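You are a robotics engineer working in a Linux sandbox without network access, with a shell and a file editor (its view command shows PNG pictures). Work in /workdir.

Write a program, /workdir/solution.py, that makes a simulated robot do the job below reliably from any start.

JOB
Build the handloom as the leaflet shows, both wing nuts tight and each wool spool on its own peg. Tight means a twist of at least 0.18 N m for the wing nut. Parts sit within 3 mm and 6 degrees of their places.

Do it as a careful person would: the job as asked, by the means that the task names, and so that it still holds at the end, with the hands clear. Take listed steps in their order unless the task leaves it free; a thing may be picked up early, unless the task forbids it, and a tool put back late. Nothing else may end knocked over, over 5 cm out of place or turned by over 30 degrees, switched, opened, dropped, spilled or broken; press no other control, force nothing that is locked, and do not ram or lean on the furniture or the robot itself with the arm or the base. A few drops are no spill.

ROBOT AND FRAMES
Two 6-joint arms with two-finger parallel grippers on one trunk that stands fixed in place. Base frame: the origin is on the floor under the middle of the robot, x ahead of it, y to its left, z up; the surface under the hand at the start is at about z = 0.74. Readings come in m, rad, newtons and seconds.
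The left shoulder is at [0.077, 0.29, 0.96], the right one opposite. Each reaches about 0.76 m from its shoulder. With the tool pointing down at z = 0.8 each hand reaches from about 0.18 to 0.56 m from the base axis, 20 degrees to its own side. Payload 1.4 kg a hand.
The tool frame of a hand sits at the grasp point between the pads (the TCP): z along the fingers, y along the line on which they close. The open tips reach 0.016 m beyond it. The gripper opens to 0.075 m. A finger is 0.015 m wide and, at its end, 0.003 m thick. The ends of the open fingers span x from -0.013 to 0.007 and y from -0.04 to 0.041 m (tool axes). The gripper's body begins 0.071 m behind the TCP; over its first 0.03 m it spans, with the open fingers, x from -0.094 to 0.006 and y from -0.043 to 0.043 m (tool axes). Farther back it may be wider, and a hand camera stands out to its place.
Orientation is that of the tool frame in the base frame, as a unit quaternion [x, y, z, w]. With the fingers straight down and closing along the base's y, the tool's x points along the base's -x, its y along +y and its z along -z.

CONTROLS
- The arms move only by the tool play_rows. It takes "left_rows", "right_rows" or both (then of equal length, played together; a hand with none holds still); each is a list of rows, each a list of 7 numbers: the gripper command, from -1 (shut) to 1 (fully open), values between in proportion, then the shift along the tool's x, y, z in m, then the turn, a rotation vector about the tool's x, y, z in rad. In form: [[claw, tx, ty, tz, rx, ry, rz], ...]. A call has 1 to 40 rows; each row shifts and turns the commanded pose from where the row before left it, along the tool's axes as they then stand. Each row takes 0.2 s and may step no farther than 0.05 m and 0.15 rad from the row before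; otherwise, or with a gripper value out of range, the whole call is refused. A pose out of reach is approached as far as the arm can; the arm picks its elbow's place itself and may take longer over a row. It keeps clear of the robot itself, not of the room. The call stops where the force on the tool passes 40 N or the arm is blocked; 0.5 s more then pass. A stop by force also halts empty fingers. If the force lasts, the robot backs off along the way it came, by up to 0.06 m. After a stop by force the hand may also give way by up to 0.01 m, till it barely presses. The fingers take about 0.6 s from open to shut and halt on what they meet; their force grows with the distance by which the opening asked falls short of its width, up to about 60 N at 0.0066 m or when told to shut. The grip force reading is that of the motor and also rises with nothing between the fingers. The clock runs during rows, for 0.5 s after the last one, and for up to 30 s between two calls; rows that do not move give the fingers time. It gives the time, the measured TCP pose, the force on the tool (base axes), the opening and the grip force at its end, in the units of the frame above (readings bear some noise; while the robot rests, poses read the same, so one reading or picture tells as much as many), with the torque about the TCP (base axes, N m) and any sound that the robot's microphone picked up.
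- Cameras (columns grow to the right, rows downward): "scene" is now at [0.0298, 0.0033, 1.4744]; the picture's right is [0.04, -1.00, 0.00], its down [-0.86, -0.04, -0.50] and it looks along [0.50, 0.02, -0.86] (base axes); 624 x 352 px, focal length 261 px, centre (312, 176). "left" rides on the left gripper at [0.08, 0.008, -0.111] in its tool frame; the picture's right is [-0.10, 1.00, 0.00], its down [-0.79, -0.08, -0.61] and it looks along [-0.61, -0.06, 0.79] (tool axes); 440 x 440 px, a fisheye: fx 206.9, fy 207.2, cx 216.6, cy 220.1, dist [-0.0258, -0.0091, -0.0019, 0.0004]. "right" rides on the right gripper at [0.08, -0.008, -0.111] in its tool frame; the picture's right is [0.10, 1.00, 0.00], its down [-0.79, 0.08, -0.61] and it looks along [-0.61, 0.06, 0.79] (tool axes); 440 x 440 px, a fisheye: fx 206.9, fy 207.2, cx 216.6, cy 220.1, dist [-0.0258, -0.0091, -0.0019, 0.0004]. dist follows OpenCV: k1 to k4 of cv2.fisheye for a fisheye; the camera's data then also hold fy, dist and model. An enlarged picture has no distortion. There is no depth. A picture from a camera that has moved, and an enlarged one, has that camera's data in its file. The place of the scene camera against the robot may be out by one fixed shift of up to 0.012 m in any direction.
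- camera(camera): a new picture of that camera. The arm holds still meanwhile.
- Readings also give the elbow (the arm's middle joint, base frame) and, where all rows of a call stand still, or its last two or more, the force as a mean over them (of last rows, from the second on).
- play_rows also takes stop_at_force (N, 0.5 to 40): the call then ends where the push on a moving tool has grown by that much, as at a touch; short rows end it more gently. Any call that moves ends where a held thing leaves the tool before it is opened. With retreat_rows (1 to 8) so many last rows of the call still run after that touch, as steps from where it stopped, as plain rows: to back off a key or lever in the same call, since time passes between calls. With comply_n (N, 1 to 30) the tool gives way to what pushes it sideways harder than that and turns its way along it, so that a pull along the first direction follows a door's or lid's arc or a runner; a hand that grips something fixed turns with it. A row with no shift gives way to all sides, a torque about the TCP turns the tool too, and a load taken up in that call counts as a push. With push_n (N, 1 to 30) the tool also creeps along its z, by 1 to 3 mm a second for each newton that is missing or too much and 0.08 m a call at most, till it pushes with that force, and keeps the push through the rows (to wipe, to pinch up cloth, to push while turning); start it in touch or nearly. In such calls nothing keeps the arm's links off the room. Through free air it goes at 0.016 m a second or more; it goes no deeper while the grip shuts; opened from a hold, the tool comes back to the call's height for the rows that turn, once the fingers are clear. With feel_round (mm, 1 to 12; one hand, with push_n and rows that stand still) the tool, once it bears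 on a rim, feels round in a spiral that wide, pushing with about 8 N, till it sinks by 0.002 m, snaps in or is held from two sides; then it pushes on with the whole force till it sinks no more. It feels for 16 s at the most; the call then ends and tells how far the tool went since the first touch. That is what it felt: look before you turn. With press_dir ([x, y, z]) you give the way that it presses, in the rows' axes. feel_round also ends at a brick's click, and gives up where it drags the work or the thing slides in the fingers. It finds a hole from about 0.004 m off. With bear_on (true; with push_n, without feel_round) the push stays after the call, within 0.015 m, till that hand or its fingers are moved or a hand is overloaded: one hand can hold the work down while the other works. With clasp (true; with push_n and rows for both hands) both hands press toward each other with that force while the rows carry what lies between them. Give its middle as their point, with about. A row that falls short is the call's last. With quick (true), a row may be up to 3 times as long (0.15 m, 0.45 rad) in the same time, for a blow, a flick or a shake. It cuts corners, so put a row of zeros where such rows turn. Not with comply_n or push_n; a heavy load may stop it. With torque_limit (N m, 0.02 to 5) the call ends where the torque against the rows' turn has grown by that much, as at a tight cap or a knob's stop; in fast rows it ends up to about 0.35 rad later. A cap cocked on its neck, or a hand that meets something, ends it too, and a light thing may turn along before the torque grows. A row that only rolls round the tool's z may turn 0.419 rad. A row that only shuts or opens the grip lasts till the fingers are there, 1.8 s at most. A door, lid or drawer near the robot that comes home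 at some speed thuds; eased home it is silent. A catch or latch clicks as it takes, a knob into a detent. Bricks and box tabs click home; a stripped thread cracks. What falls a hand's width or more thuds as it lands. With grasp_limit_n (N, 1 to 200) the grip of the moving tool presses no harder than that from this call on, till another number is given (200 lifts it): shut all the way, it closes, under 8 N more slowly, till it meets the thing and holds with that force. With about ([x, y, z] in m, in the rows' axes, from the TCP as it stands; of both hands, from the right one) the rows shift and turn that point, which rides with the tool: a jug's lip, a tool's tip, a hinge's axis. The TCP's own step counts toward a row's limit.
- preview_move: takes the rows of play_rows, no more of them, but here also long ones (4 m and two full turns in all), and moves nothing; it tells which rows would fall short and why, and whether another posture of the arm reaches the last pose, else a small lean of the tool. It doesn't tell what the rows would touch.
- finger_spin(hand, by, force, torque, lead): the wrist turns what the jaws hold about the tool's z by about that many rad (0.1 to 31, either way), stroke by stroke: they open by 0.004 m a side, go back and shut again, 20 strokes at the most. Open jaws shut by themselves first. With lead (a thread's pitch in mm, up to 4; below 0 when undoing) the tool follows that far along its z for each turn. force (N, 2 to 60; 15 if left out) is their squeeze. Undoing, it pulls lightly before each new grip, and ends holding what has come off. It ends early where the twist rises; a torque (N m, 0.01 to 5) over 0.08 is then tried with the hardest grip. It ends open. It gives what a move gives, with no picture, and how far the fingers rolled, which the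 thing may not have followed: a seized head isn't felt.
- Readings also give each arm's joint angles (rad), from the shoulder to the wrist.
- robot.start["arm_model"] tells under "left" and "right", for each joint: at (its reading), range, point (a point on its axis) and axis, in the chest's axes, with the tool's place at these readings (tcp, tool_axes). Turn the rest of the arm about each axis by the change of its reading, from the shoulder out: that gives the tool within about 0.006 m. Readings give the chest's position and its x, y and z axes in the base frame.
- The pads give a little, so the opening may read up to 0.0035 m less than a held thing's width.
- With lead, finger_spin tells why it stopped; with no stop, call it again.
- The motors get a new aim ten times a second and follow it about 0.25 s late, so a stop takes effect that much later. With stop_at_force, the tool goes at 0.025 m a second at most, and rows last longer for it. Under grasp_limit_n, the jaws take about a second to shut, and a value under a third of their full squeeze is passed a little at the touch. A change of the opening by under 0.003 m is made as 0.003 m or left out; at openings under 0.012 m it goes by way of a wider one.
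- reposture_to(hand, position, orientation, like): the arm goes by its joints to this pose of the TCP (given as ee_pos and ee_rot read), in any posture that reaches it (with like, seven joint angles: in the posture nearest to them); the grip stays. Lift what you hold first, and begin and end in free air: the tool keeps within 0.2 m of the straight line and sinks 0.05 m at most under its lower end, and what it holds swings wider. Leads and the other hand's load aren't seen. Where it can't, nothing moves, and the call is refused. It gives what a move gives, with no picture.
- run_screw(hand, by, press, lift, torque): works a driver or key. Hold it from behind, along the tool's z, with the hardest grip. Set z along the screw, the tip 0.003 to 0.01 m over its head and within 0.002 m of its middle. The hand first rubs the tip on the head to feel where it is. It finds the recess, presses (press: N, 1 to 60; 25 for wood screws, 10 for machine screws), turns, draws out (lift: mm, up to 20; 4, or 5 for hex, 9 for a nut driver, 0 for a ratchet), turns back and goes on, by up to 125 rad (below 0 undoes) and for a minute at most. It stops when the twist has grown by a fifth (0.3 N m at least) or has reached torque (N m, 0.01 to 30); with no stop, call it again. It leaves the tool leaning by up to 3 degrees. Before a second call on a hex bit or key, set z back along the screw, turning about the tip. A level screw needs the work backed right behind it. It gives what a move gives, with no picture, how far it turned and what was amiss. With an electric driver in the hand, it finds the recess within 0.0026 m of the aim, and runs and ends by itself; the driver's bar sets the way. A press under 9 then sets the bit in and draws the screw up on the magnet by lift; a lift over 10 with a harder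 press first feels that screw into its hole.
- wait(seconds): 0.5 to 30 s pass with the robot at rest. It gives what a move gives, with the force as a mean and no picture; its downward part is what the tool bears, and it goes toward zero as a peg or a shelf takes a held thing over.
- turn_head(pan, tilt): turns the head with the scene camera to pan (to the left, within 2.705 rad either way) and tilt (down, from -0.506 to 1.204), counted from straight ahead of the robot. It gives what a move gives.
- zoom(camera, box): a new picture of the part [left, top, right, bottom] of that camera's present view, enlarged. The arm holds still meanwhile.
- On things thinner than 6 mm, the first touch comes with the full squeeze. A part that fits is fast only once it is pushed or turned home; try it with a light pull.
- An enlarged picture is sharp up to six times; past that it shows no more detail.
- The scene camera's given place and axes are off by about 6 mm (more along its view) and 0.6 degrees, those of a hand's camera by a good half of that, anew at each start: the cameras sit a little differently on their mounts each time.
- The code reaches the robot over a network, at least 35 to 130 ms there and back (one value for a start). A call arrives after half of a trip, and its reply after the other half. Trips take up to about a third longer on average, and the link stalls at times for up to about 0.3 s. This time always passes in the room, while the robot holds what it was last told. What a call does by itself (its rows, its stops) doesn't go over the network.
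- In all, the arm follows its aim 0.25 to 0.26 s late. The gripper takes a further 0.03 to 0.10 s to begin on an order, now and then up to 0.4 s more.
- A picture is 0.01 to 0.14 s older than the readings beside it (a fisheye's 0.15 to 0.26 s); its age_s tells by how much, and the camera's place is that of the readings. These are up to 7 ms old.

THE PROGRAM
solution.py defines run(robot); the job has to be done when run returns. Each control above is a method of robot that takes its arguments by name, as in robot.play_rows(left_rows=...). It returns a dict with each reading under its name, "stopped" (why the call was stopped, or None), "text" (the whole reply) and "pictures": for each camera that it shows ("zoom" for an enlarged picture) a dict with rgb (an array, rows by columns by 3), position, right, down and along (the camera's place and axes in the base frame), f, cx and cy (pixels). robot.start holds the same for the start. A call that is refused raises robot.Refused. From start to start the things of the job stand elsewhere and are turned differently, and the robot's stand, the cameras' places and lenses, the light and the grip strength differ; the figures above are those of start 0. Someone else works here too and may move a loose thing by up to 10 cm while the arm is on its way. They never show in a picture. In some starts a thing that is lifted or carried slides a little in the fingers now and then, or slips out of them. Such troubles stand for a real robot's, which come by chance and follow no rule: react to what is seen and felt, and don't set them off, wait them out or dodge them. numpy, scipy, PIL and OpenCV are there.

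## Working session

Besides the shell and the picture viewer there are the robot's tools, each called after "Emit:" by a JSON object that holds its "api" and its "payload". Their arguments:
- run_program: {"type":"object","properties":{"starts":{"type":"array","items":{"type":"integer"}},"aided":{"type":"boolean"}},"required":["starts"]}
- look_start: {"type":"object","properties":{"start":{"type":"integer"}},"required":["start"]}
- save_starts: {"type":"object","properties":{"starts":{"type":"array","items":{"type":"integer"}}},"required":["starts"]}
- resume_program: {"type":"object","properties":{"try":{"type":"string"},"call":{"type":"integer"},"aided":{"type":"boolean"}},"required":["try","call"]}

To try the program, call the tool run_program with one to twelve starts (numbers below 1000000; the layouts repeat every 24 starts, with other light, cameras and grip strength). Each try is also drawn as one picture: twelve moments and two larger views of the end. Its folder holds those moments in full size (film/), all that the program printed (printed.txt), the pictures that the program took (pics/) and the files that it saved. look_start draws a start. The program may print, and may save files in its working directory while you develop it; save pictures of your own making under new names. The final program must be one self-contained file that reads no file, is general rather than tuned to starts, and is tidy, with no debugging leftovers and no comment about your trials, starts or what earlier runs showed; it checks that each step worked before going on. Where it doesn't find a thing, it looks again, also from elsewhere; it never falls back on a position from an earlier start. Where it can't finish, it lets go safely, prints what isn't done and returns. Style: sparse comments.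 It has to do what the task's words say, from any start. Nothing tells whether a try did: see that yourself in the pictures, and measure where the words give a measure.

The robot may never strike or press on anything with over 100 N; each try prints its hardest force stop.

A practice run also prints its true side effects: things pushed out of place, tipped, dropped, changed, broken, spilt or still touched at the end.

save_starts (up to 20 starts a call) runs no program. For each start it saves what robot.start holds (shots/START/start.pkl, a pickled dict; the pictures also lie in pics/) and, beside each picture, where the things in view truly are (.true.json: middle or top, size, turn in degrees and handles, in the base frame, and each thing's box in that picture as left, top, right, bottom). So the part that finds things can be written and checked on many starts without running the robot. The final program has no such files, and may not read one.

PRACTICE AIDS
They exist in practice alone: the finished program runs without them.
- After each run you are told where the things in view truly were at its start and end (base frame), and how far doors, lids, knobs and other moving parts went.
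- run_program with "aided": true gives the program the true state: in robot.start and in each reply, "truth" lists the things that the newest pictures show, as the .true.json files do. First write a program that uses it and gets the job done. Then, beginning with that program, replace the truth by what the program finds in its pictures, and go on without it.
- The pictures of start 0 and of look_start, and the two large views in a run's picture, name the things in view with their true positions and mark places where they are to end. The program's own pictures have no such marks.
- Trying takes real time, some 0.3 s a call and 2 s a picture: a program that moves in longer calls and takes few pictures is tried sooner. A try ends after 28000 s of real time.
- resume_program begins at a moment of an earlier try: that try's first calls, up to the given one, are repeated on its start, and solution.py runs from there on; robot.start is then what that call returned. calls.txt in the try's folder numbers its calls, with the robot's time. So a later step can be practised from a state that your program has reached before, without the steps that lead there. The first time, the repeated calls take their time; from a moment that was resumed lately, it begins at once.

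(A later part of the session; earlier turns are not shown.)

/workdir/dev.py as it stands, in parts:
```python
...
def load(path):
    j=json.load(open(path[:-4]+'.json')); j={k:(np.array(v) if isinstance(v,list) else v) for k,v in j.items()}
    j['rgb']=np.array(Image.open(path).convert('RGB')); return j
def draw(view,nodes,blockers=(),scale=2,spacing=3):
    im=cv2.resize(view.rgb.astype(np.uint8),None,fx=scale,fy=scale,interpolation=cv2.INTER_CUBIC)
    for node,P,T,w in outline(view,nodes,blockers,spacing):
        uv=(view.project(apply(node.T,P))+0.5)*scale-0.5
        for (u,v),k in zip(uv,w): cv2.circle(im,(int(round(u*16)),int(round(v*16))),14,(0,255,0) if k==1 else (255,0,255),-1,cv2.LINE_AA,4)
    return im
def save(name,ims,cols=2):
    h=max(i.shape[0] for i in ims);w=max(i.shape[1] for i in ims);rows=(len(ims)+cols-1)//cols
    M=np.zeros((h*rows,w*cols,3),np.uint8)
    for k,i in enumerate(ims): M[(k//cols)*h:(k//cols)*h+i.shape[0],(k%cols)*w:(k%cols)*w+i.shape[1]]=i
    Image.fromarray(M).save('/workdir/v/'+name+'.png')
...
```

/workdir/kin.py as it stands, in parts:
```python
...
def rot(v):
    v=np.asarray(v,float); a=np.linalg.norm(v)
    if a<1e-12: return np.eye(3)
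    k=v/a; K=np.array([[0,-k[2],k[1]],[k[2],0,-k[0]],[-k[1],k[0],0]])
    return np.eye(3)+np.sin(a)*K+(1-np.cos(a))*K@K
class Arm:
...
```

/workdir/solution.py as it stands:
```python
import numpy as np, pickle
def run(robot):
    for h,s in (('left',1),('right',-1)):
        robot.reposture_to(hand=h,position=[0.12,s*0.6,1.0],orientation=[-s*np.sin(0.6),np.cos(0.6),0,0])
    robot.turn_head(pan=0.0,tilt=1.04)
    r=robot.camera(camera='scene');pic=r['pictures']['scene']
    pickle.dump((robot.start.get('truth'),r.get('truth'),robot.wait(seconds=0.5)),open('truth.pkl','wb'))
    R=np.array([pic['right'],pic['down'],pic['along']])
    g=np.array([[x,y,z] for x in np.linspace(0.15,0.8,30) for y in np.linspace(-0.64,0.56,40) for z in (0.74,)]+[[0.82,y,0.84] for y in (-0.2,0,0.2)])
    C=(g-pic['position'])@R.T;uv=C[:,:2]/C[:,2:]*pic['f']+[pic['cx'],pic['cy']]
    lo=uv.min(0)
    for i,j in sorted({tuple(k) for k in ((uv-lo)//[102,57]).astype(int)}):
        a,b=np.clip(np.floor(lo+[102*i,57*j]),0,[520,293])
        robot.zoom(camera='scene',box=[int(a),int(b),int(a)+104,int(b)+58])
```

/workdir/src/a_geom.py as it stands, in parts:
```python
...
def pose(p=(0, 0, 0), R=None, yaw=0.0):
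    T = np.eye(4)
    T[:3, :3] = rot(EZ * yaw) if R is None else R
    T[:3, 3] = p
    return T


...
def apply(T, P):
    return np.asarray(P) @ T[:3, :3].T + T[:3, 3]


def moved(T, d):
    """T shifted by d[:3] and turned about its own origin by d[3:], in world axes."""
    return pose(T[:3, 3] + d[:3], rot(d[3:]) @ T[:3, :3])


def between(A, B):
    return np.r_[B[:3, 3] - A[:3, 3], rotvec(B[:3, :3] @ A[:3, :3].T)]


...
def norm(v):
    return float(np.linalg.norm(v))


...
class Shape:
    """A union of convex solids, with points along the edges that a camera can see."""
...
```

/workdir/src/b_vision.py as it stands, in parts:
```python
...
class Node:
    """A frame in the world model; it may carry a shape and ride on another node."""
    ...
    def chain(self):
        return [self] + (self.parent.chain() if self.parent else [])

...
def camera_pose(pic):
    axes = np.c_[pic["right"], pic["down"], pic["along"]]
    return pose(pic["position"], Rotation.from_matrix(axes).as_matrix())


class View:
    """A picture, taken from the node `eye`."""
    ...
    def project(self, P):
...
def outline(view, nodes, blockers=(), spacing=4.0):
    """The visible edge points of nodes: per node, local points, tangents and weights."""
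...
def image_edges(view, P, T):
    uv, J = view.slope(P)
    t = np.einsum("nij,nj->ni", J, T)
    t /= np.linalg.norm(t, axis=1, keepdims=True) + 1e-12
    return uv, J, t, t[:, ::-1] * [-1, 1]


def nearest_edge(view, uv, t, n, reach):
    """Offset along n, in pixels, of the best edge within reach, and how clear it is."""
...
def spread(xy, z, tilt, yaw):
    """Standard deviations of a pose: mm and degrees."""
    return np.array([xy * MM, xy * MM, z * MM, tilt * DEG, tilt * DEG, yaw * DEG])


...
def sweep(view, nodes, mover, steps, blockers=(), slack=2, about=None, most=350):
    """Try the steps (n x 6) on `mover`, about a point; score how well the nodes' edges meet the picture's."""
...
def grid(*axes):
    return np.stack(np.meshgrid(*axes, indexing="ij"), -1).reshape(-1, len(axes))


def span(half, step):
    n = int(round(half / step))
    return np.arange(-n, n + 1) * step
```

View /workdir/v/a.png

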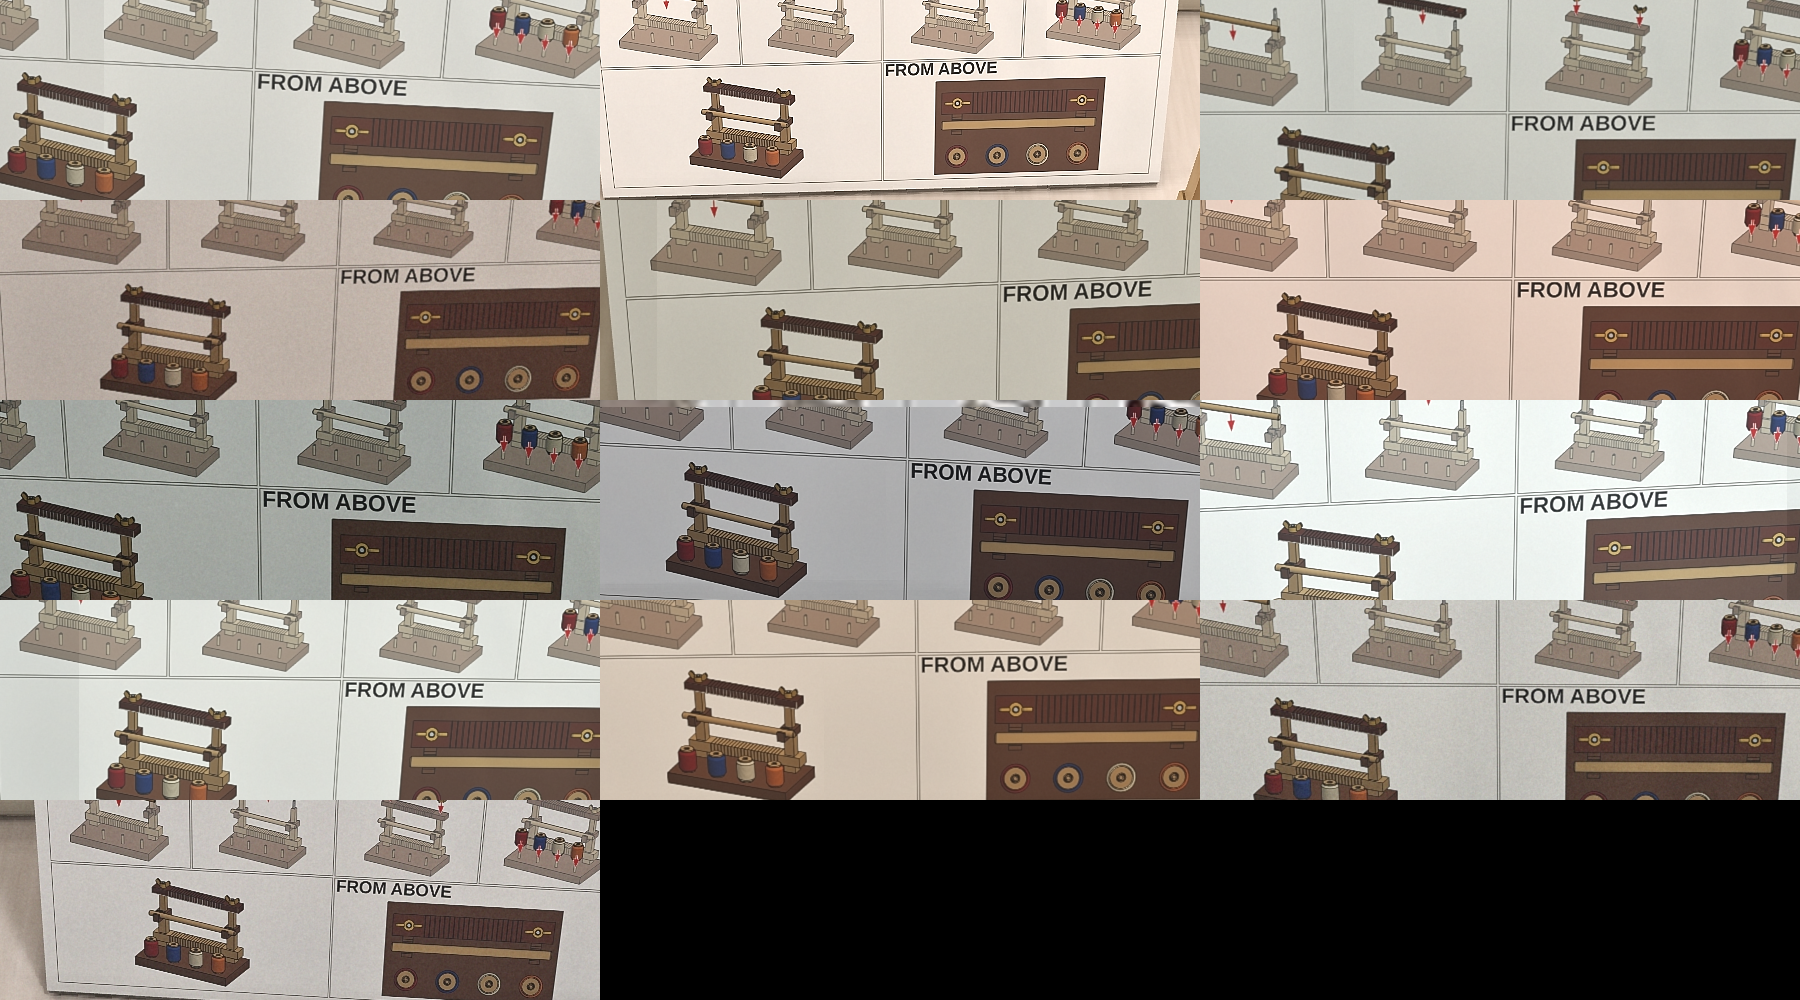

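```bash
cd /workdir; cat > /tmp/k.py <<'EOF'
from dev import *
L=pickle.load(open('runs/006_start0/log.pkl','rb'))
ims=[]
for t,r in L:
    p=r.get('pictures',{})
    print(t if len(str(t))<80 else t[:2],list(p),[k for k in r if 'gap' in k and 'left' in k] and (r.get('left_finger_gap'),r.get('right_finger_gap')))
EOF
./py /tmp/k.py; cat runs/006_start0/solution.py | tail -50
```

```text
('grip', 0, 1) ['zoom'] []
('own', 1) ['right'] []
('ownz', 1) ['zoom'] []
('grip', 0, -1) ['zoom'] []
('own', -1) ['right'] []
('ownz', -1) ['zoom'] []
('grip', 90, 1) ['zoom'] []
('grip', 90, -1) ['zoom'] []
('grip', -90, 1) ['zoom'] []
('grip', -90, -1) ['zoom'] []
('own', -0.6) ['right'] []
('own', -0.2) ['right'] []
('own', 0.3) ['right'] []
import numpy as np, pickle, time, os
from scipy.spatial.transform import Rotation as Rot
DOWN=Rot.from_quat([0,1,0,0])
def run(robot):
    log=[]
    def rec(tag,r):
        log.append((tag,r)); pickle.dump(log,open('log.pkl','wb')); return r
    def ori(yaw=0,pitch=0,roll=0,spin=0):
        return Rot.from_euler('z',yaw,degrees=True)*Rot.from_euler('y',-pitch,degrees=True)*Rot.from_euler('x',roll,degrees=True)*DOWN*Rot.from_euler('z',spin,degrees=True)
    def pose(hand,p,*a):
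        try:
            r=robot.reposture_to(hand=hand,position=list(p),orientation=list(ori(*a).as_quat()))
        except robot.Refused as e:
            print('refused',p,a,e); return False
        r=robot.wait(seconds=0.5)
        print(hand,p,a,r[hand+'_ee_pos'],r[hand+'_joint angles'],r[hand+'_force'])
        return True
    pose('left',[0.25,0.5,1.0]); pose('right',[0.25,-0.5,1.0])
    robot.turn_head(pan=0.0,tilt=0.8)
    def zoom(tag,P,w):
        p=robot.camera(camera='scene')['pictures']['scene']
        d=np.array(P)-p['position']; z=d@p['along']
        u,v=p['cx']+p['f']*(d@p['right'])/z, p['cy']+p['f']*(d@p['down'])/z
        h=w*352/624
        rec(tag,robot.zoom(camera='scene',box=[int(u-w/2),int(v-h/2),int(u+w/2),int(v+h/2)]))
    pose('right',[0.45,-0.3,1.15],45,90)
    for spin in (0,90,-90):
        pose('right',[0.42,0.1,1.15],90,90,0,spin)
        for g in (1,-1):
            r=robot.play_rows(right_rows=[[g,0,0,0,0,0,0]]*2)
            print(r['text'] if spin==0 and g==1 else '',r['pictures'].keys())
            zoom(('grip',spin,g),[0.42,-0.03,1.15],260)
            if spin==0:
                rec(('own',g),robot.camera(camera='right'))
                rec(('ownz',g),robot.zoom(camera='right',box=[140,150,300,310]))
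    for g in (-0.6,-0.2,0.3):
        r=robot.play_rows(right_rows=[[g,0,0,0,0,0,0]]*2)
        rec(('own',g),robot.camera(camera='right'))
    r=robot.preview_move(right_rows=[[1,0,0,0.5,0,0,0]])
    print(r)
```

```bash
cd /workdir; cat > /tmp/k.py <<'EOF'
from dev import *
import kin
L=dict(pickle.load(open('runs/006_start0/log.pkl','rb')))
st=pickle.load(open('shots/0/start.pkl','rb'));a=kin.Arm(st['arm_model']['right'])
mount=inv(pose(a.p0,a.R0))@camera_pose(st['pictures']['right'])
tool=camera_pose(L[('own',1)]['pictures']['right'])@inv(mount)
ims=[]
for spin,g in ((0,1),(90,1),(-90,-1)):
    pic=L[('grip',spin,g)]['pictures']['zoom'];v=View(pic,Node('e',camera_pose(pic)))
    T=tool@pose(yaw=spin*DEG)
    im=cv2.resize(pic['rgb'],None,fx=2,fy=2,interpolation=cv2.INTER_CUBIC)
    im=(255*(im/255)**0.6).astype(np.uint8)
    # grid in the tool plane that faces the camera
    for z in range(-200,21,20):
        for w in range(-100,101,20):
            P=np.array([0,w,z] if spin==0 else [w,0,z])*MM
            u=(v.project(apply(T,P))*2+0.5).astype(int)
            cv2.circle(im,tuple(u),3 if (z==0 or w==0) else 2,(255,0,0) if w==0 else (0,255,0) if w>0 else (0,0,255),-1)
    ims.append(im[100:650,200:1100]);print(apply(inv(T),v.eye.p))
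z=L[('ownz',1)]['pictures']['zoom']['rgb']
o=[cv2.resize(L[('own',g)]['pictures']['right']['rgb'][110:440,20:420],None,fx=1.12,fy=1.12) for g in (1,-0.6)]
ims.append(np.hstack([(255*(x/255)**0.6).astype(np.uint8) for x in o]))
save('a',ims,2)
EOF
./py /tmp/k.py
```

```text
[-0.35  0.36 -0.09]
[ 0.36  0.35 -0.09]
[-0.36 -0.35 -0.09]
```

View /workdir/v/a.png

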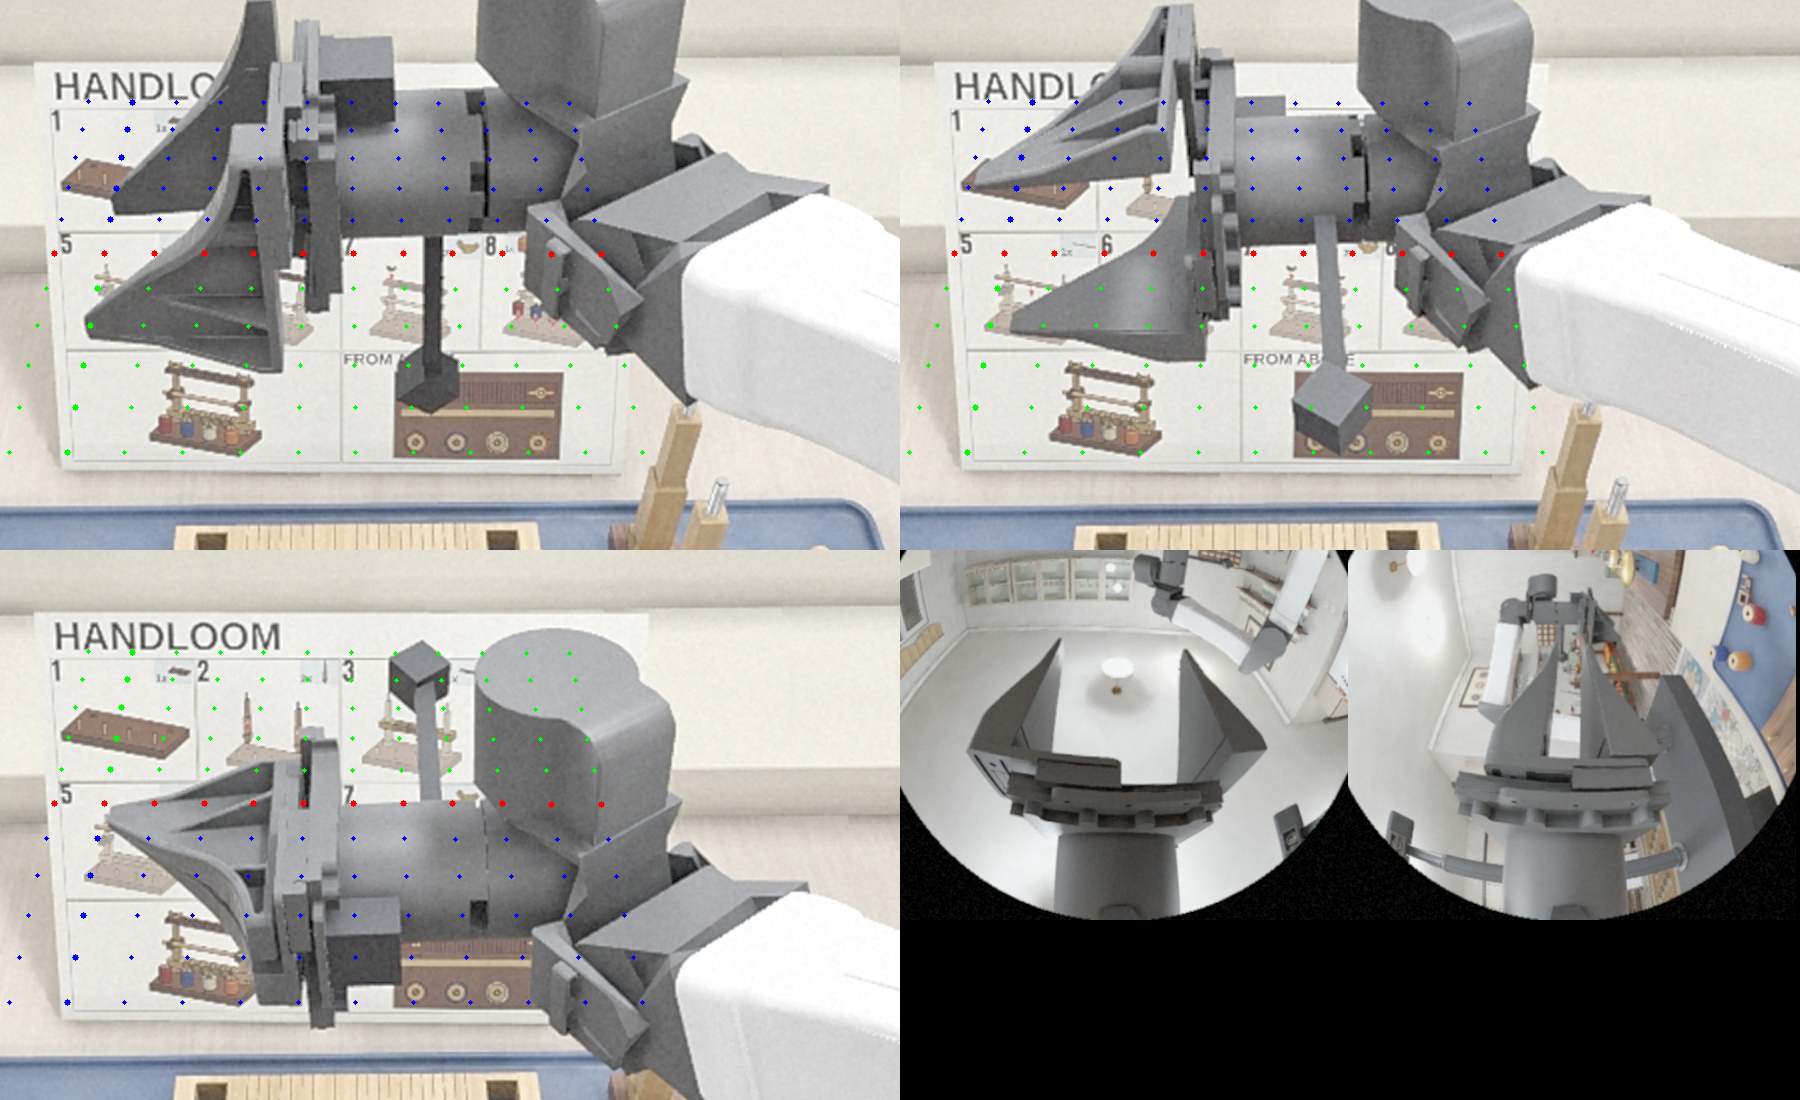

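```bash
cd /workdir; (cat kin.py; cat <<'EOF'
DOWN=np.diag([-1.,1,-1])
def run(robot):
    log=[]
    def rec(tag,r):
        log.append((tag,r)); pickle.dump(log,open('log.pkl','wb')); return r
    rec('start',robot.start)
    def go(h,p,R):
        return robot.reposture_to(hand=h,position=list(p),orientation=list(Rot.from_matrix(R).as_quat()))
    go('left',[0.12,0.6,1.0],rot([0,0,1.2])@DOWN)
    go('right',[0.25,-0.5,1.0],DOWN)
    robot.turn_head(pan=0.0,tilt=0.75)
    H=rot([0,0,np.pi/2])@rot([0,-np.pi/2,0])@DOWN
    go('right',[0.45,-0.3,1.15],rot([0,0,np.pi/4])@rot([0,-np.pi/2,0])@DOWN)
    def zoom(tag,P,w):
        p=robot.camera(camera='scene')['pictures']['scene']
        d=np.array(P)-p['position']; z=d@p['along']
        u,v=p['cx']+p['f']*(d@p['right'])/z, p['cy']+p['f']*(d@p['down'])/z
        h=w*352/624
        rec(tag,robot.zoom(camera='scene',box=[int(u-w/2),int(v-h/2),int(u+w/2),int(v+h/2)]))
    for spin in (45,-45,0,100,-100):
        P=np.array([0.40,0.03,1.11])
        go('right',P,H@rot([0,0,np.radians(spin)]))
        for g in ((1,-1) if abs(spin)==45 else (1,)):
            rec(('read',spin,g),robot.play_rows(right_rows=[[g,0,0,0,0,0,0]]*4))
            zoom(('tip',spin,g),P+[0,-0.04,0],104)
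            zoom(('all',spin,g),P+[0,-0.13,0],260)
            rec(('own',spin,g),robot.camera(camera='right'))
    go('right',[0.45,-0.3,1.15],rot([0,0,np.pi/4])@rot([0,-np.pi/2,0])@DOWN)
    go('right',[0.4,-0.5,1.0],rot([0,-0.5,0])@DOWN)
    for g in (1,0.5,0,-0.5,-1):
        rec(('gread',g),robot.play_rows(right_rows=[[g,0,0,0,0,0,0]]*5))
        rec(('gown',g),robot.camera(camera='right'))
        rec(('gownz',g),robot.zoom(camera='right',box=[130,165,310,345]))
EOF
) > solution.py
```

```text
(no output)
```

Emit:
{"api": "run_program", "payload": {"starts": [0], "aided": true}}

```text
start 0: the program ran to its end; ended at 40 s after 68 calls; force stops 0; side effects: none; picture: runs/013_start0/film.png
truly, at the start (base frame, m): loom post middle [0.454, -0.19, 0.846], turned -90.0 degrees; forked bracket middle [0.488, 0.186, 0.756], turned -136.0 degrees; loom post middle [0.526, -0.19, 0.846], turned -90.0 degrees; forked bracket middle [0.446, 0.342, 0.756], turned 96.0 degrees; thick lower beam middle [0.528, 0.01, 0.765], turned -90.0 degrees; heddle rod middle [0.405, -0.309, 0.761], turned 0.0 degrees; dark top beam middle [0.458, 0.01, 0.762], turned -90.0 degrees; red wool spool middle [0.417, 0.285, 0.771], turned -95.0 degrees; blue wool spool middle [0.287, 0.35, 0.771], turned 112.0 degrees; cream wool spool middle [0.527, 0.345, 0.771], turned -80.0 degrees; orange wool spool middle [0.316, 0.278, 0.771], turned 155.0 degrees; wing nut middle [0.269, -0.184, 0.756], turned 97.0 degrees; wing nut middle [0.337, -0.199, 0.756], turned -147.0 degrees; loom base middle [0.33, 0.01, 0.774], turned -90.0 degrees; blue tray middle [0.405, 0.01, 0.753], turned -90.0 degrees; loom leaflet middle [0.71, 0.019, 0.873], turned -91.0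 degrees
truly, at the end (base frame, m): loom post middle [0.454, -0.19, 0.846], turned -90.0 degrees; forked bracket middle [0.488, 0.186, 0.756], turned -136.0 degrees; loom post middle [0.526, -0.19, 0.846], turned -90.0 degrees; forked bracket middle [0.446, 0.342, 0.756], turned 96.0 degrees; thick lower beam middle [0.528, 0.01, 0.765], turned -90.0 degrees; heddle rod middle [0.405, -0.309, 0.761], turned 0.0 degrees; dark top beam middle [0.458, 0.01, 0.762], turned -90.0 degrees; red wool spool middle [0.417, 0.285, 0.771], turned -95.0 degrees; blue wool spool middle [0.287, 0.35, 0.771], turned 112.0 degrees; cream wool spool middle [0.527, 0.345, 0.771], turned -80.0 degrees; orange wool spool middle [0.316, 0.278, 0.771], turned 155.0 degrees; wing nut middle [0.269, -0.184, 0.756], turned 97.0 degrees; wing nut middle [0.337, -0.199, 0.756], turned -147.0 degrees
```

```bash
cd /workdir; cat > /tmp/k.py <<'EOF'
from dev import *
import kin
L=dict(pickle.load(open('runs/013_start0/log.pkl','rb')))
st=L['start'];a=kin.Arm(st['arm_model']['right'])
mount=inv(pose(a.p0,a.R0))@camera_pose(st['pictures']['right'])
ims=[]
G=lambda im:(255*(im/255)**0.6).astype(np.uint8)
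for spin,g in ((45,1),(45,-1),(-45,1),(-45,-1)):
    pic=L[('tip',spin,g)]['pictures']['zoom'];v=View(pic,Node('e',camera_pose(pic)))
    T=camera_pose(L[('own',spin,g)]['pictures']['right'])@inv(mount)
    im=G(pic['rgb']).copy();e=apply(inv(T),v.eye.p);print(e)
    for z in range(-100,21,10):
        for w in range(-100,101,10):
            P=np.array([0,w,z] if abs(e[0])>abs(e[1]) else [w,0,z])*MM
            u=(v.project(apply(T,P))+0.5).astype(int)
            cv2.circle(im,tuple(u),2 if (z==0 or w==0) else 1,(255,0,0) if w==0 else (0,200,0) if w>0 else (0,0,255),-1)
    ims.append(im)
for g in (1,-0.5):
    pic=L[('gownz',g)]['pictures']['zoom'];v=View(pic,Node('e',mount));im=G(pic['rgb']).copy();gap=L[('gread',g)]['right_finger_gap'];print(gap)
    for s in (-1,1):
        for z in (0,0.016,-0.02,-0.04):
            u=(v.project(np.array([0,s*gap/2,z]))+0.5).astype(int);cv2.circle(im,tuple(u),2,(255,0,0) if z==0 else (0,255,0),-1)
    ims.append(im[:352])
save('a',ims,2)
EOF
./py /tmp/k.py
```

```text
[-0.03  0.52 -0.03]
[-0.03  0.52 -0.03]
[-0.53 -0.02 -0.03]
[-0.53 -0.02 -0.03]
0.0748
0.0189
```

View /workdir/v/a.png

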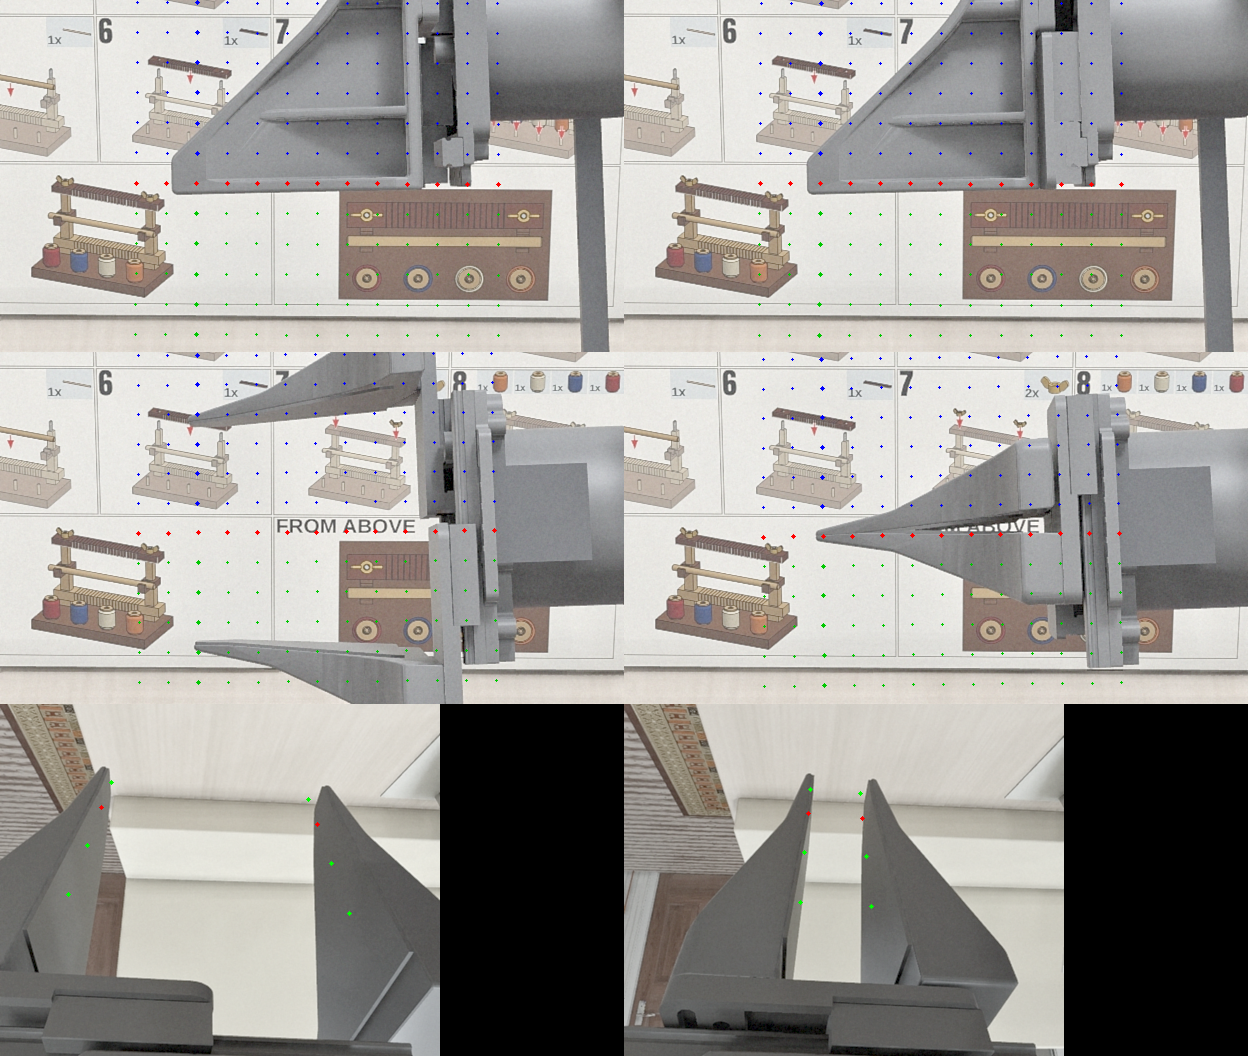

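```bash
cd /workdir; cat > dimfit.py <<'EOF'
from dev import *
from scipy.spatial import cKDTree
def dimfit(make,D,keys,groups,iters=(3,2,1.5,1.5,1.2),sig=1.0,verbose=True):
    """groups: list of (views,nodes(with .kind),free,blockers). Joint fit of dims and poses."""
    D=dict(D);D0=dict(D)
    for reach in iters:
        S=make(D);dS={}
        for k in keys:
            S2=make({**D,k:D[k]+0.02});dS[k]={}
            for name in S:
                if len(S[name].P) and (len(S2[name].P)!=len(S[name].P) or abs(S2[name].corners-S[name].corners).max()>1e-9 or abs(np.sort(S2[name].P,0)-np.sort(S[name].P,0)).max()>1e-9):
                    a,b=S[name],S2[name]
                    j=cKDTree(b.P).query(a.P)[1];d=b.P[j]-a.P
                    t=b.T[j]/np.linalg.norm(b.T[j],axis=1,keepdims=True);d-=t*(d*t).sum(1,keepdims=True)
                    d[np.linalg.norm(d,axis=1)>1e-4]=0
                    dS[k][name]=d/0.02
        trees={n:cKDTree(s.P) for n,s in S.items() if len(s.P)}
        H=np.eye(len(keys))/sig**2;g=-np.array([D[k]-D0[k] for k in keys])/sig**2;tot=[]
        for views,nodes,free,blockers in groups:
            for n in set(nodes)|set(blockers):
                if getattr(n,'kind',None) in S:n.shape=S[n.kind]
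            fit(views,nodes,free,blockers,reaches=(reach,reach))
            order=list(free);rows=[];gaps=[];ws=[]
            for v in views:
                for node,P,T,w in outline(v,nodes,blockers,2.5):
                    i=trees[node.kind].query(P)[1];W=apply(node.T,P);R=node.T[:3,:3]
                    uv,J,t,n=image_edges(v,W,T@R.T);gap,clear=nearest_edge(v,uv,t,n,reach)
                    gg=np.einsum('ni,nij->nj',n,J)
                    A=[((dS[k][node.kind][i]@R.T)*gg).sum(1) if node.kind in dS[k] else np.zeros(len(P)) for k in keys]
                    B=[((o in node.chain())-(o in v.eye.chain()))*np.c_[gg,np.cross(W-o.p,gg)]@(np.diag(free[o]) if np.ndim(free[o])==1 else free[o]) for o in order]
                    rows.append(np.c_[np.array(A).T,np.hstack(B)]);gaps.append(gap);ws.append(w*clear/(1+(gap/(0.6*reach))**2)**2/0.5**2/3)
            if not rows: continue
            A=np.vstack(rows);r=np.concatenate(gaps);w=np.concatenate(ws);m=len(keys)
            N=A.T@(A*w[:,None]);b=A.T@(w*r);Z=np.linalg.inv(N[m:,m:]+np.eye(len(b)-m))
            H+=N[:m,:m]-N[:m,m:]@Z@N[m:,:m];g+=b[:m]-N[:m,m:]@Z@b[m:];tot.append(np.sqrt((w*r*r).sum()/w.sum()))
        dx=np.linalg.solve(H,g)
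        for k,d in zip(keys,dx):D[k]=round(float(D[k]+1.3*d),3)
        if verbose:print('rms px %.2f step %.2f'%(np.mean(tot),abs(dx).max()))
    sd=np.sqrt(np.diag(np.linalg.inv(H)))
    print(', '.join('%s=%.2f(%.2f)'%(k,D[k],s) for k,s in zip(keys,sd)))
    return D
EOF
cat > /tmp/f.py <<'EOF'
from dimfit import *
import kin
L=dict(pickle.load(open('runs/013_start0/log.pkl','rb')))
st=L['start'];a=kin.Arm(st['arm_model']['right'])
mount=inv(pose(a.p0,a.R0))@camera_pose(st['pictures']['right'])
F=dict(z0=15,xa=6.5,xb=6.5,xc=6.5,x0=-6,x1=-30,x2=-47,y0=0,y1=1.2,y2=2,y3=3.2,t0=2,t1=6,t2=14,t3=25,z1=-10,u0=0,u1=1.2,u2=2,v0=2,v1=6,v2=14)
def make(F):
    d=type('D',(),F)
    sec=lambda xa,x,y,t,u,v,z:[[xa,y,z],[xa,t,z],[x,u,z],[x,v,z]]
    s0=sec(d.xa,d.x0,d.y0,d.t0,d.u0,d.v0,d.z0);s1=sec(d.xb,d.x1,d.y1,d.t1,d.u1,d.v1,d.z1);s2=sec(d.xc,d.x2,d.y2,d.t2,d.u2,d.v2,-27)
    sol=[np.array(s0+s1),np.array(s1+s2)]
    hid=[np.array(s2+sec(6.5,-62,3,24,3,24,-45)),box(-94,6,2,28,-66,-45)]
    S={'f+':Shape(sol,hidden=hid,step=0.7),'f-':Shape([x*[1,-1,1] for x in sol],hidden=[x*[1,-1,1] for x in hid],step=0.7)}
    for s in S.values(): s.sharp[:]=False
    return S
S=make(F)
def fingers(tool,gap):
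    out=[]
    for k,s in (('f+',1),('f-',-1)):
        n=Node(k,tool.T@pose((0,s*gap/2,0)),S[k],tool);n.kind=k;out.append(n)
    return out
G=[]
eye=Node('eye',mount);tool=Node('tool',np.eye(4))
show=[]
for g in (1,0.5,0,-0.5):
    v=View(L[('gownz',g)]['pictures']['zoom'],Node('eye',mount));N=fingers(tool,L[('gread',g)]['right_finger_gap'])
    steps=np.c_[grid(*[span(8*MM,1*MM)]*3),np.zeros((17**3,3))];sc=sweep(v,N,v.eye,steps,N);print(steps[sc.argmax()][:3]*1e3,sc.max())
    v.eye.T=moved(v.eye.T,steps[sc.argmax()])
    G.append(([v],N,{v.eye:spread(4,4,0.3,0.3)},N))
for spin,g in ((45,1),(-45,1),(0,1),(100,1),(-100,1),(-45,-1)):
    pic=L[('tip',spin,g)]['pictures']['zoom'];v=View(pic,Node('e',camera_pose(pic)))
    t=Node('t',camera_pose(L[('own',spin,g)]['pictures']['right'])@inv(mount));N=fingers(t,L[('read',spin,g)]['right_finger_gap'])
    steps=np.c_[grid(span(20*MM,1*MM),span(20*MM,1*MM),[0])@v.eye.T[:3,:3].T,np.zeros((41*41,3))];sc=sweep(v,N,t,steps,N);t.T=moved(t.T,steps[sc.argmax()])
    fit([v],N,{t:spread(5,5,3,3)},N,(6,4,3,2))
    G.append(([v],N,{t:spread(3,3,2,2)},N))
F2=dimfit(make,F,[k for k in F if k not in('z0','xa')],G,iters=(4,3,2,2,1.5,1.5),sig=2)
for g in G[:4]:print(between(mount,g[0][0].eye.T)*[1e3,1e3,1e3,57,57,57])
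save('a',[draw(g[0][0],g[1],g[3],1.5,4)[:500,100:700] for g in G[:1]+G[3:8]],3)
EOF
./py /tmp/f.py
```

```text
[-4. -1.  6.] 0.8645127083246524
[-4. -1.  6.] 0.9320795048366893
[-5. -1.  8.] 0.9557392545541128
[-5. -1.  7.] 0.9667089682200859
rms px 0.73 step 2.15
rms px 0.43 step 0.53
rms px 0.31 step 0.14
rms px 0.30 step 0.12
rms px 0.25 step 0.12
rms px 0.24 step 0.10
xb=6.88(0.13), xc=7.12(0.19), x0=-5.50(0.12), x1=-28.34(0.30), x2=-43.33(0.35), y0=-0.43(0.08), y1=0.89(0.12), y2=2.39(0.14), y3=3.20(2.00), t0=2.21(0.09), t1=6.41(0.13), t2=12.94(0.18), t3=25.00(2.00), z1=-10.57(0.27), u0=-0.61(0.07), u1=0.30(0.07), u2=1.46(0.08), v0=1.21(0.14), v1=5.95(0.14), v2=13.46(0.28)
[-3.77 -0.6   6.85  0.01 -0.18  0.27]
[-3.75 -0.7   7.48 -0.07 -0.35  0.28]
[-4.64 -0.93  8.48 -0.15 -0.24  0.18]
[-7.05 -0.54 11.17 -0.07  0.07  0.2 ]
```

```bash
cd /workdir; cat >> /tmp/f.py <<'EOF'
S=make(F2);E=[]
for s in range(24):
    st=pickle.load(open(f'shots/{s}/start.pkl','rb'))
    for h in ('left','right'):
        a=kin.Arm(st['arm_model'][h]);pic=st['pictures'][h]
        mount=inv(pose(a.p0,a.R0))@camera_pose(pic)
        v=View(pic,Node('eye',mount));N=fingers(Node('t',np.eye(4)),st[h+'_finger_gap'])
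        steps=np.c_[grid(span(8*MM,1*MM),span(8*MM,1*MM),span(15*MM,1.5*MM))@mount[:3,:3].T,np.zeros((17*17*21,3))];sc=sweep(v,N,v.eye,steps,N,slack=1)
        v.eye.T=moved(v.eye.T,steps[sc.argmax()]);m=fit([v],N,{v.eye:spread(5,5,0.3,0.3)},N,(2,2,1.5,1.5))
        d=between(mount,v.eye.T);E.append(np.r_[mount[:3,:3].T@d[:3]*1e3,d[:3]*1e3,mount[:3,3]*1e3,min(b for a,b in m.values()),pic['f']])
E=np.array(E);print(E[:6]);print('left',np.median(E[::2],0),E[::2].std(0));print('right',np.median(E[1::2],0),E[1::2].std(0))
EOF
./py /tmp/f.py | tail -10
```

```text
[-4.64 -0.93  8.48 -0.15 -0.24  0.18]
[-7.05 -0.54 11.17 -0.07  0.07  0.2 ]
[[  -1.38   -4.38   12.07   -3.76   -1.75   12.23   80.67    9.44 -111.8     1.    206.9 ]
 [  -1.42   -1.04    8.11   -4.26   -1.      7.05   79.72   -8.44 -111.15    0.97  206.9 ]
 [   0.33   -2.42    8.77   -3.47   -0.02    8.42   81.03    9.17 -111.62    0.97  206.9 ]
 [   1.51   -2.6     6.34   -1.67    1.67    6.6    79.63   -8.08 -111.14    1.    206.9 ]
 [   0.81    0.41   -4.09    2.09    1.02   -3.48   81.22    7.32 -111.55    0.97  206.9 ]
 [  -0.7    -4.13    7.14   -1.16   -0.6     8.18   80.53   -7.14 -111.17    0.89  206.9 ]]
left [   0.41   -1.16    4.44   -0.41    0.22    3.48   80.08    8.28 -111.61    0.97  206.9 ] [2.39 2.08 4.48 3.18 2.32 3.83 0.86 0.72 0.15 0.03 0.  ]
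right [  -0.19   -1.      2.9    -1.21   -0.29    2.61   80.46   -8.24 -111.14    0.97  206.9 ] [2.07 1.6  3.16 2.37 2.09 2.61 0.49 0.5  0.17 0.03 0.  ]
```

View /workdir/v/a.png

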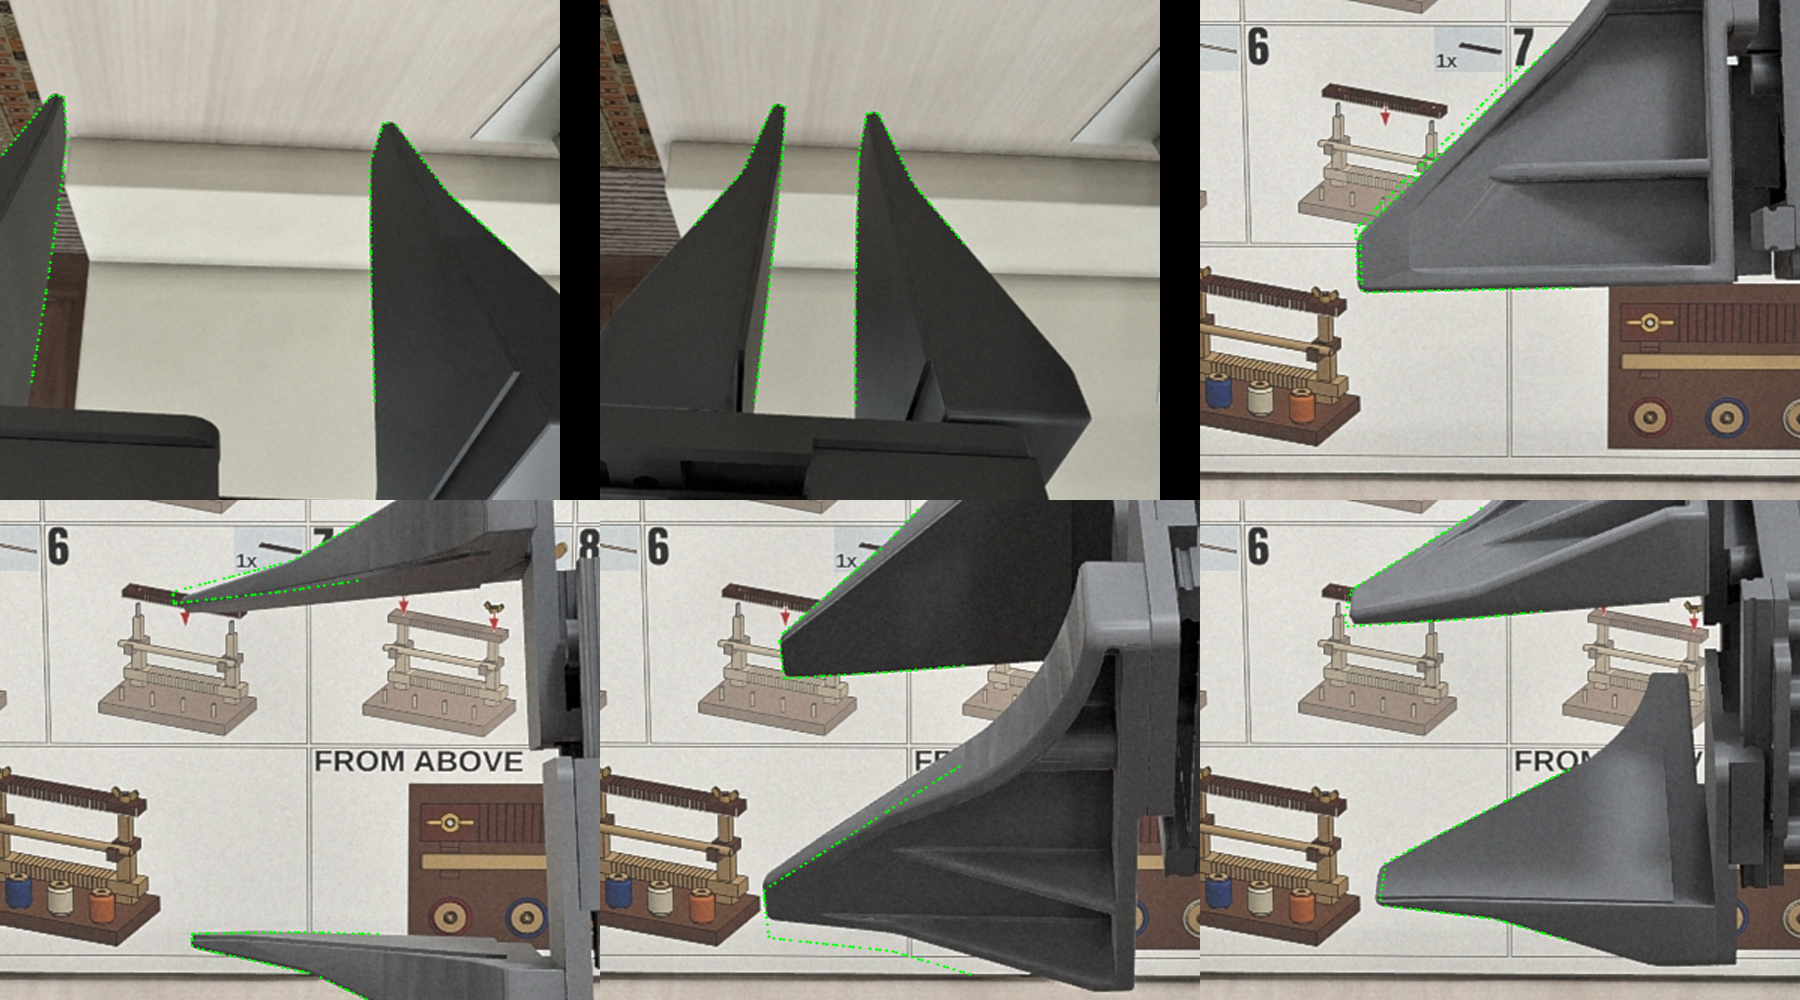

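```bash
cd /workdir; python3 - <<'EOF'
s=open('/tmp/f.py').read()
a=s.index('for g in (1,0.5,0,-0.5):');b=s.index('for spin,g in')
s=s[:a]+'''eye=Node('eye',moved(mount,np.array([-4,-1,7,0,0,0])*MM))
import dimfit as df
_out=df.outline
def outl(v,nodes,blockers=(),spacing=4.0):
    if hasattr(v,'own'): return _out(v,v.own,v.own,spacing)
    return _out(v,nodes,blockers,spacing)
df.outline=outl
import dev;dev.outline=outl
Vs=[];Ns=[]
for g in (1,0.5,0,-0.5):
    v=View(L[('gownz',g)]['pictures']['zoom'],eye);v.own=fingers(tool,L[('gread',g)]['right_finger_gap']);Vs.append(v);Ns+=v.own
G.append((Vs,Ns,{eye:spread(4,4,0.3,0.3)},Ns))
'''+s[b:]
s=s.replace("fit([v],N,{t:spread(5,5,3,3)},N,(6,4,3,2))","fit([v],N,{t:spread(25,25,3,3)},N,(14,14,10,8,6,4,3,2))").replace("{t:spread(3,3,2,2)}","{t:spread(10,10,2,2)}")
s=s.replace("for g in G[:4]:","for g in G[:1]:").replace("G[:1]+G[3:8]","G[1:7]").replace("print(E[:6]);","")
s=s.replace("F=dict(z0=15,xa=6.5,xb=6.5,xc=6.5,x0=-6,x1=-30,x2=-47,y0=0,y1=1.2,y2=2,y3=3.2,t0=2,t1=6,t2=14,t3=25,z1=-10,u0=0,u1=1.2,u2=2,v0=2,v1=6,v2=14)","F=dict(z0=15,xa=6.5,xb=6.9,xc=7.1,x0=-5.5,x1=-28.3,x2=-43.3,y0=-0.4,y1=0.9,y2=2.4,t0=2.2,t1=6.4,t2=13,z1=-10.5,u0=-0.6,u1=0.3,u2=1.5,v0=1.2,v1=6,v2=13.5)")
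open('/tmp/f.py','w').write(s)
EOF
./py /tmp/f.py | tail -10
```

```text
rms px 0.55 step 0.75
rms px 0.44 step 0.42
rms px 0.32 step 0.08
rms px 0.30 step 0.16
rms px 0.25 step 0.07
rms px 0.25 step 0.15
xb=6.99(0.15), xc=7.33(0.22), x0=-5.11(0.15), x1=-28.77(0.37), x2=-42.67(0.44), y0=0.12(0.06), y1=1.40(0.11), y2=2.74(0.12), t0=2.85(0.06), t1=7.22(0.10), t2=13.28(0.14), z1=-11.54(0.28), u0=-0.07(0.05), u1=0.78(0.04), u2=1.88(0.06), v0=1.64(0.19), v1=6.29(0.16), v2=12.55(0.29)
[-2.58 -1.34  5.14 -0.16 -0.28  0.1 ]
left [   0.41   -0.82    2.09    0.75    0.31    1.39   80.08    8.28 -111.61    0.97  206.9 ] [2.42 2.12 4.53 3.21 2.34 3.88 0.86 0.72 0.15 0.02 0.  ]
right [  -0.21   -0.75    0.55    0.04   -0.42    0.55   80.46   -8.24 -111.14    0.97  206.9 ] [2.1  1.61 3.2  2.4  2.12 2.65 0.49 0.5  0.17 0.03 0.  ]
```

```bash
cd /workdir; ./py - <<'EOF'
from dev import *
im=Image.open('runs/013_start0/film.png');print(im.size)
L=dict(pickle.load(open('runs/013_start0/log.pkl','rb')))
fs=sorted(glob.glob('runs/013_start0/film/*'));print(fs)
ims=[np.array(Image.open(f).convert('RGB')) for f in (fs[0],fs[4])]
G=lambda im:(255*(im/255)**0.6).astype(np.uint8)
ims+=[G(L[('all',45,1)]['pictures']['zoom']['rgb']),G(L[('own',-45,1)]['pictures']['right']['rgb'])]
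save('a',ims,2)
EOF
```

```text
(1280, 1000)
['runs/013_start0/film/00_0s.png', 'runs/013_start0/film/01_9s.png', 'runs/013_start0/film/02_9s.png', 'runs/013_start0/film/03_11s.png', 'runs/013_start0/film/04_15s.png', 'runs/013_start0/film/05_17s.png', 'runs/013_start0/film/06_20s.png', 'runs/013_start0/film/07_20s.png', 'runs/013_start0/film/08_23s.png', 'runs/013_start0/film/09_27s.png', 'runs/013_start0/film/10_34s.png', 'runs/013_start0/film/11_40s.png']
```

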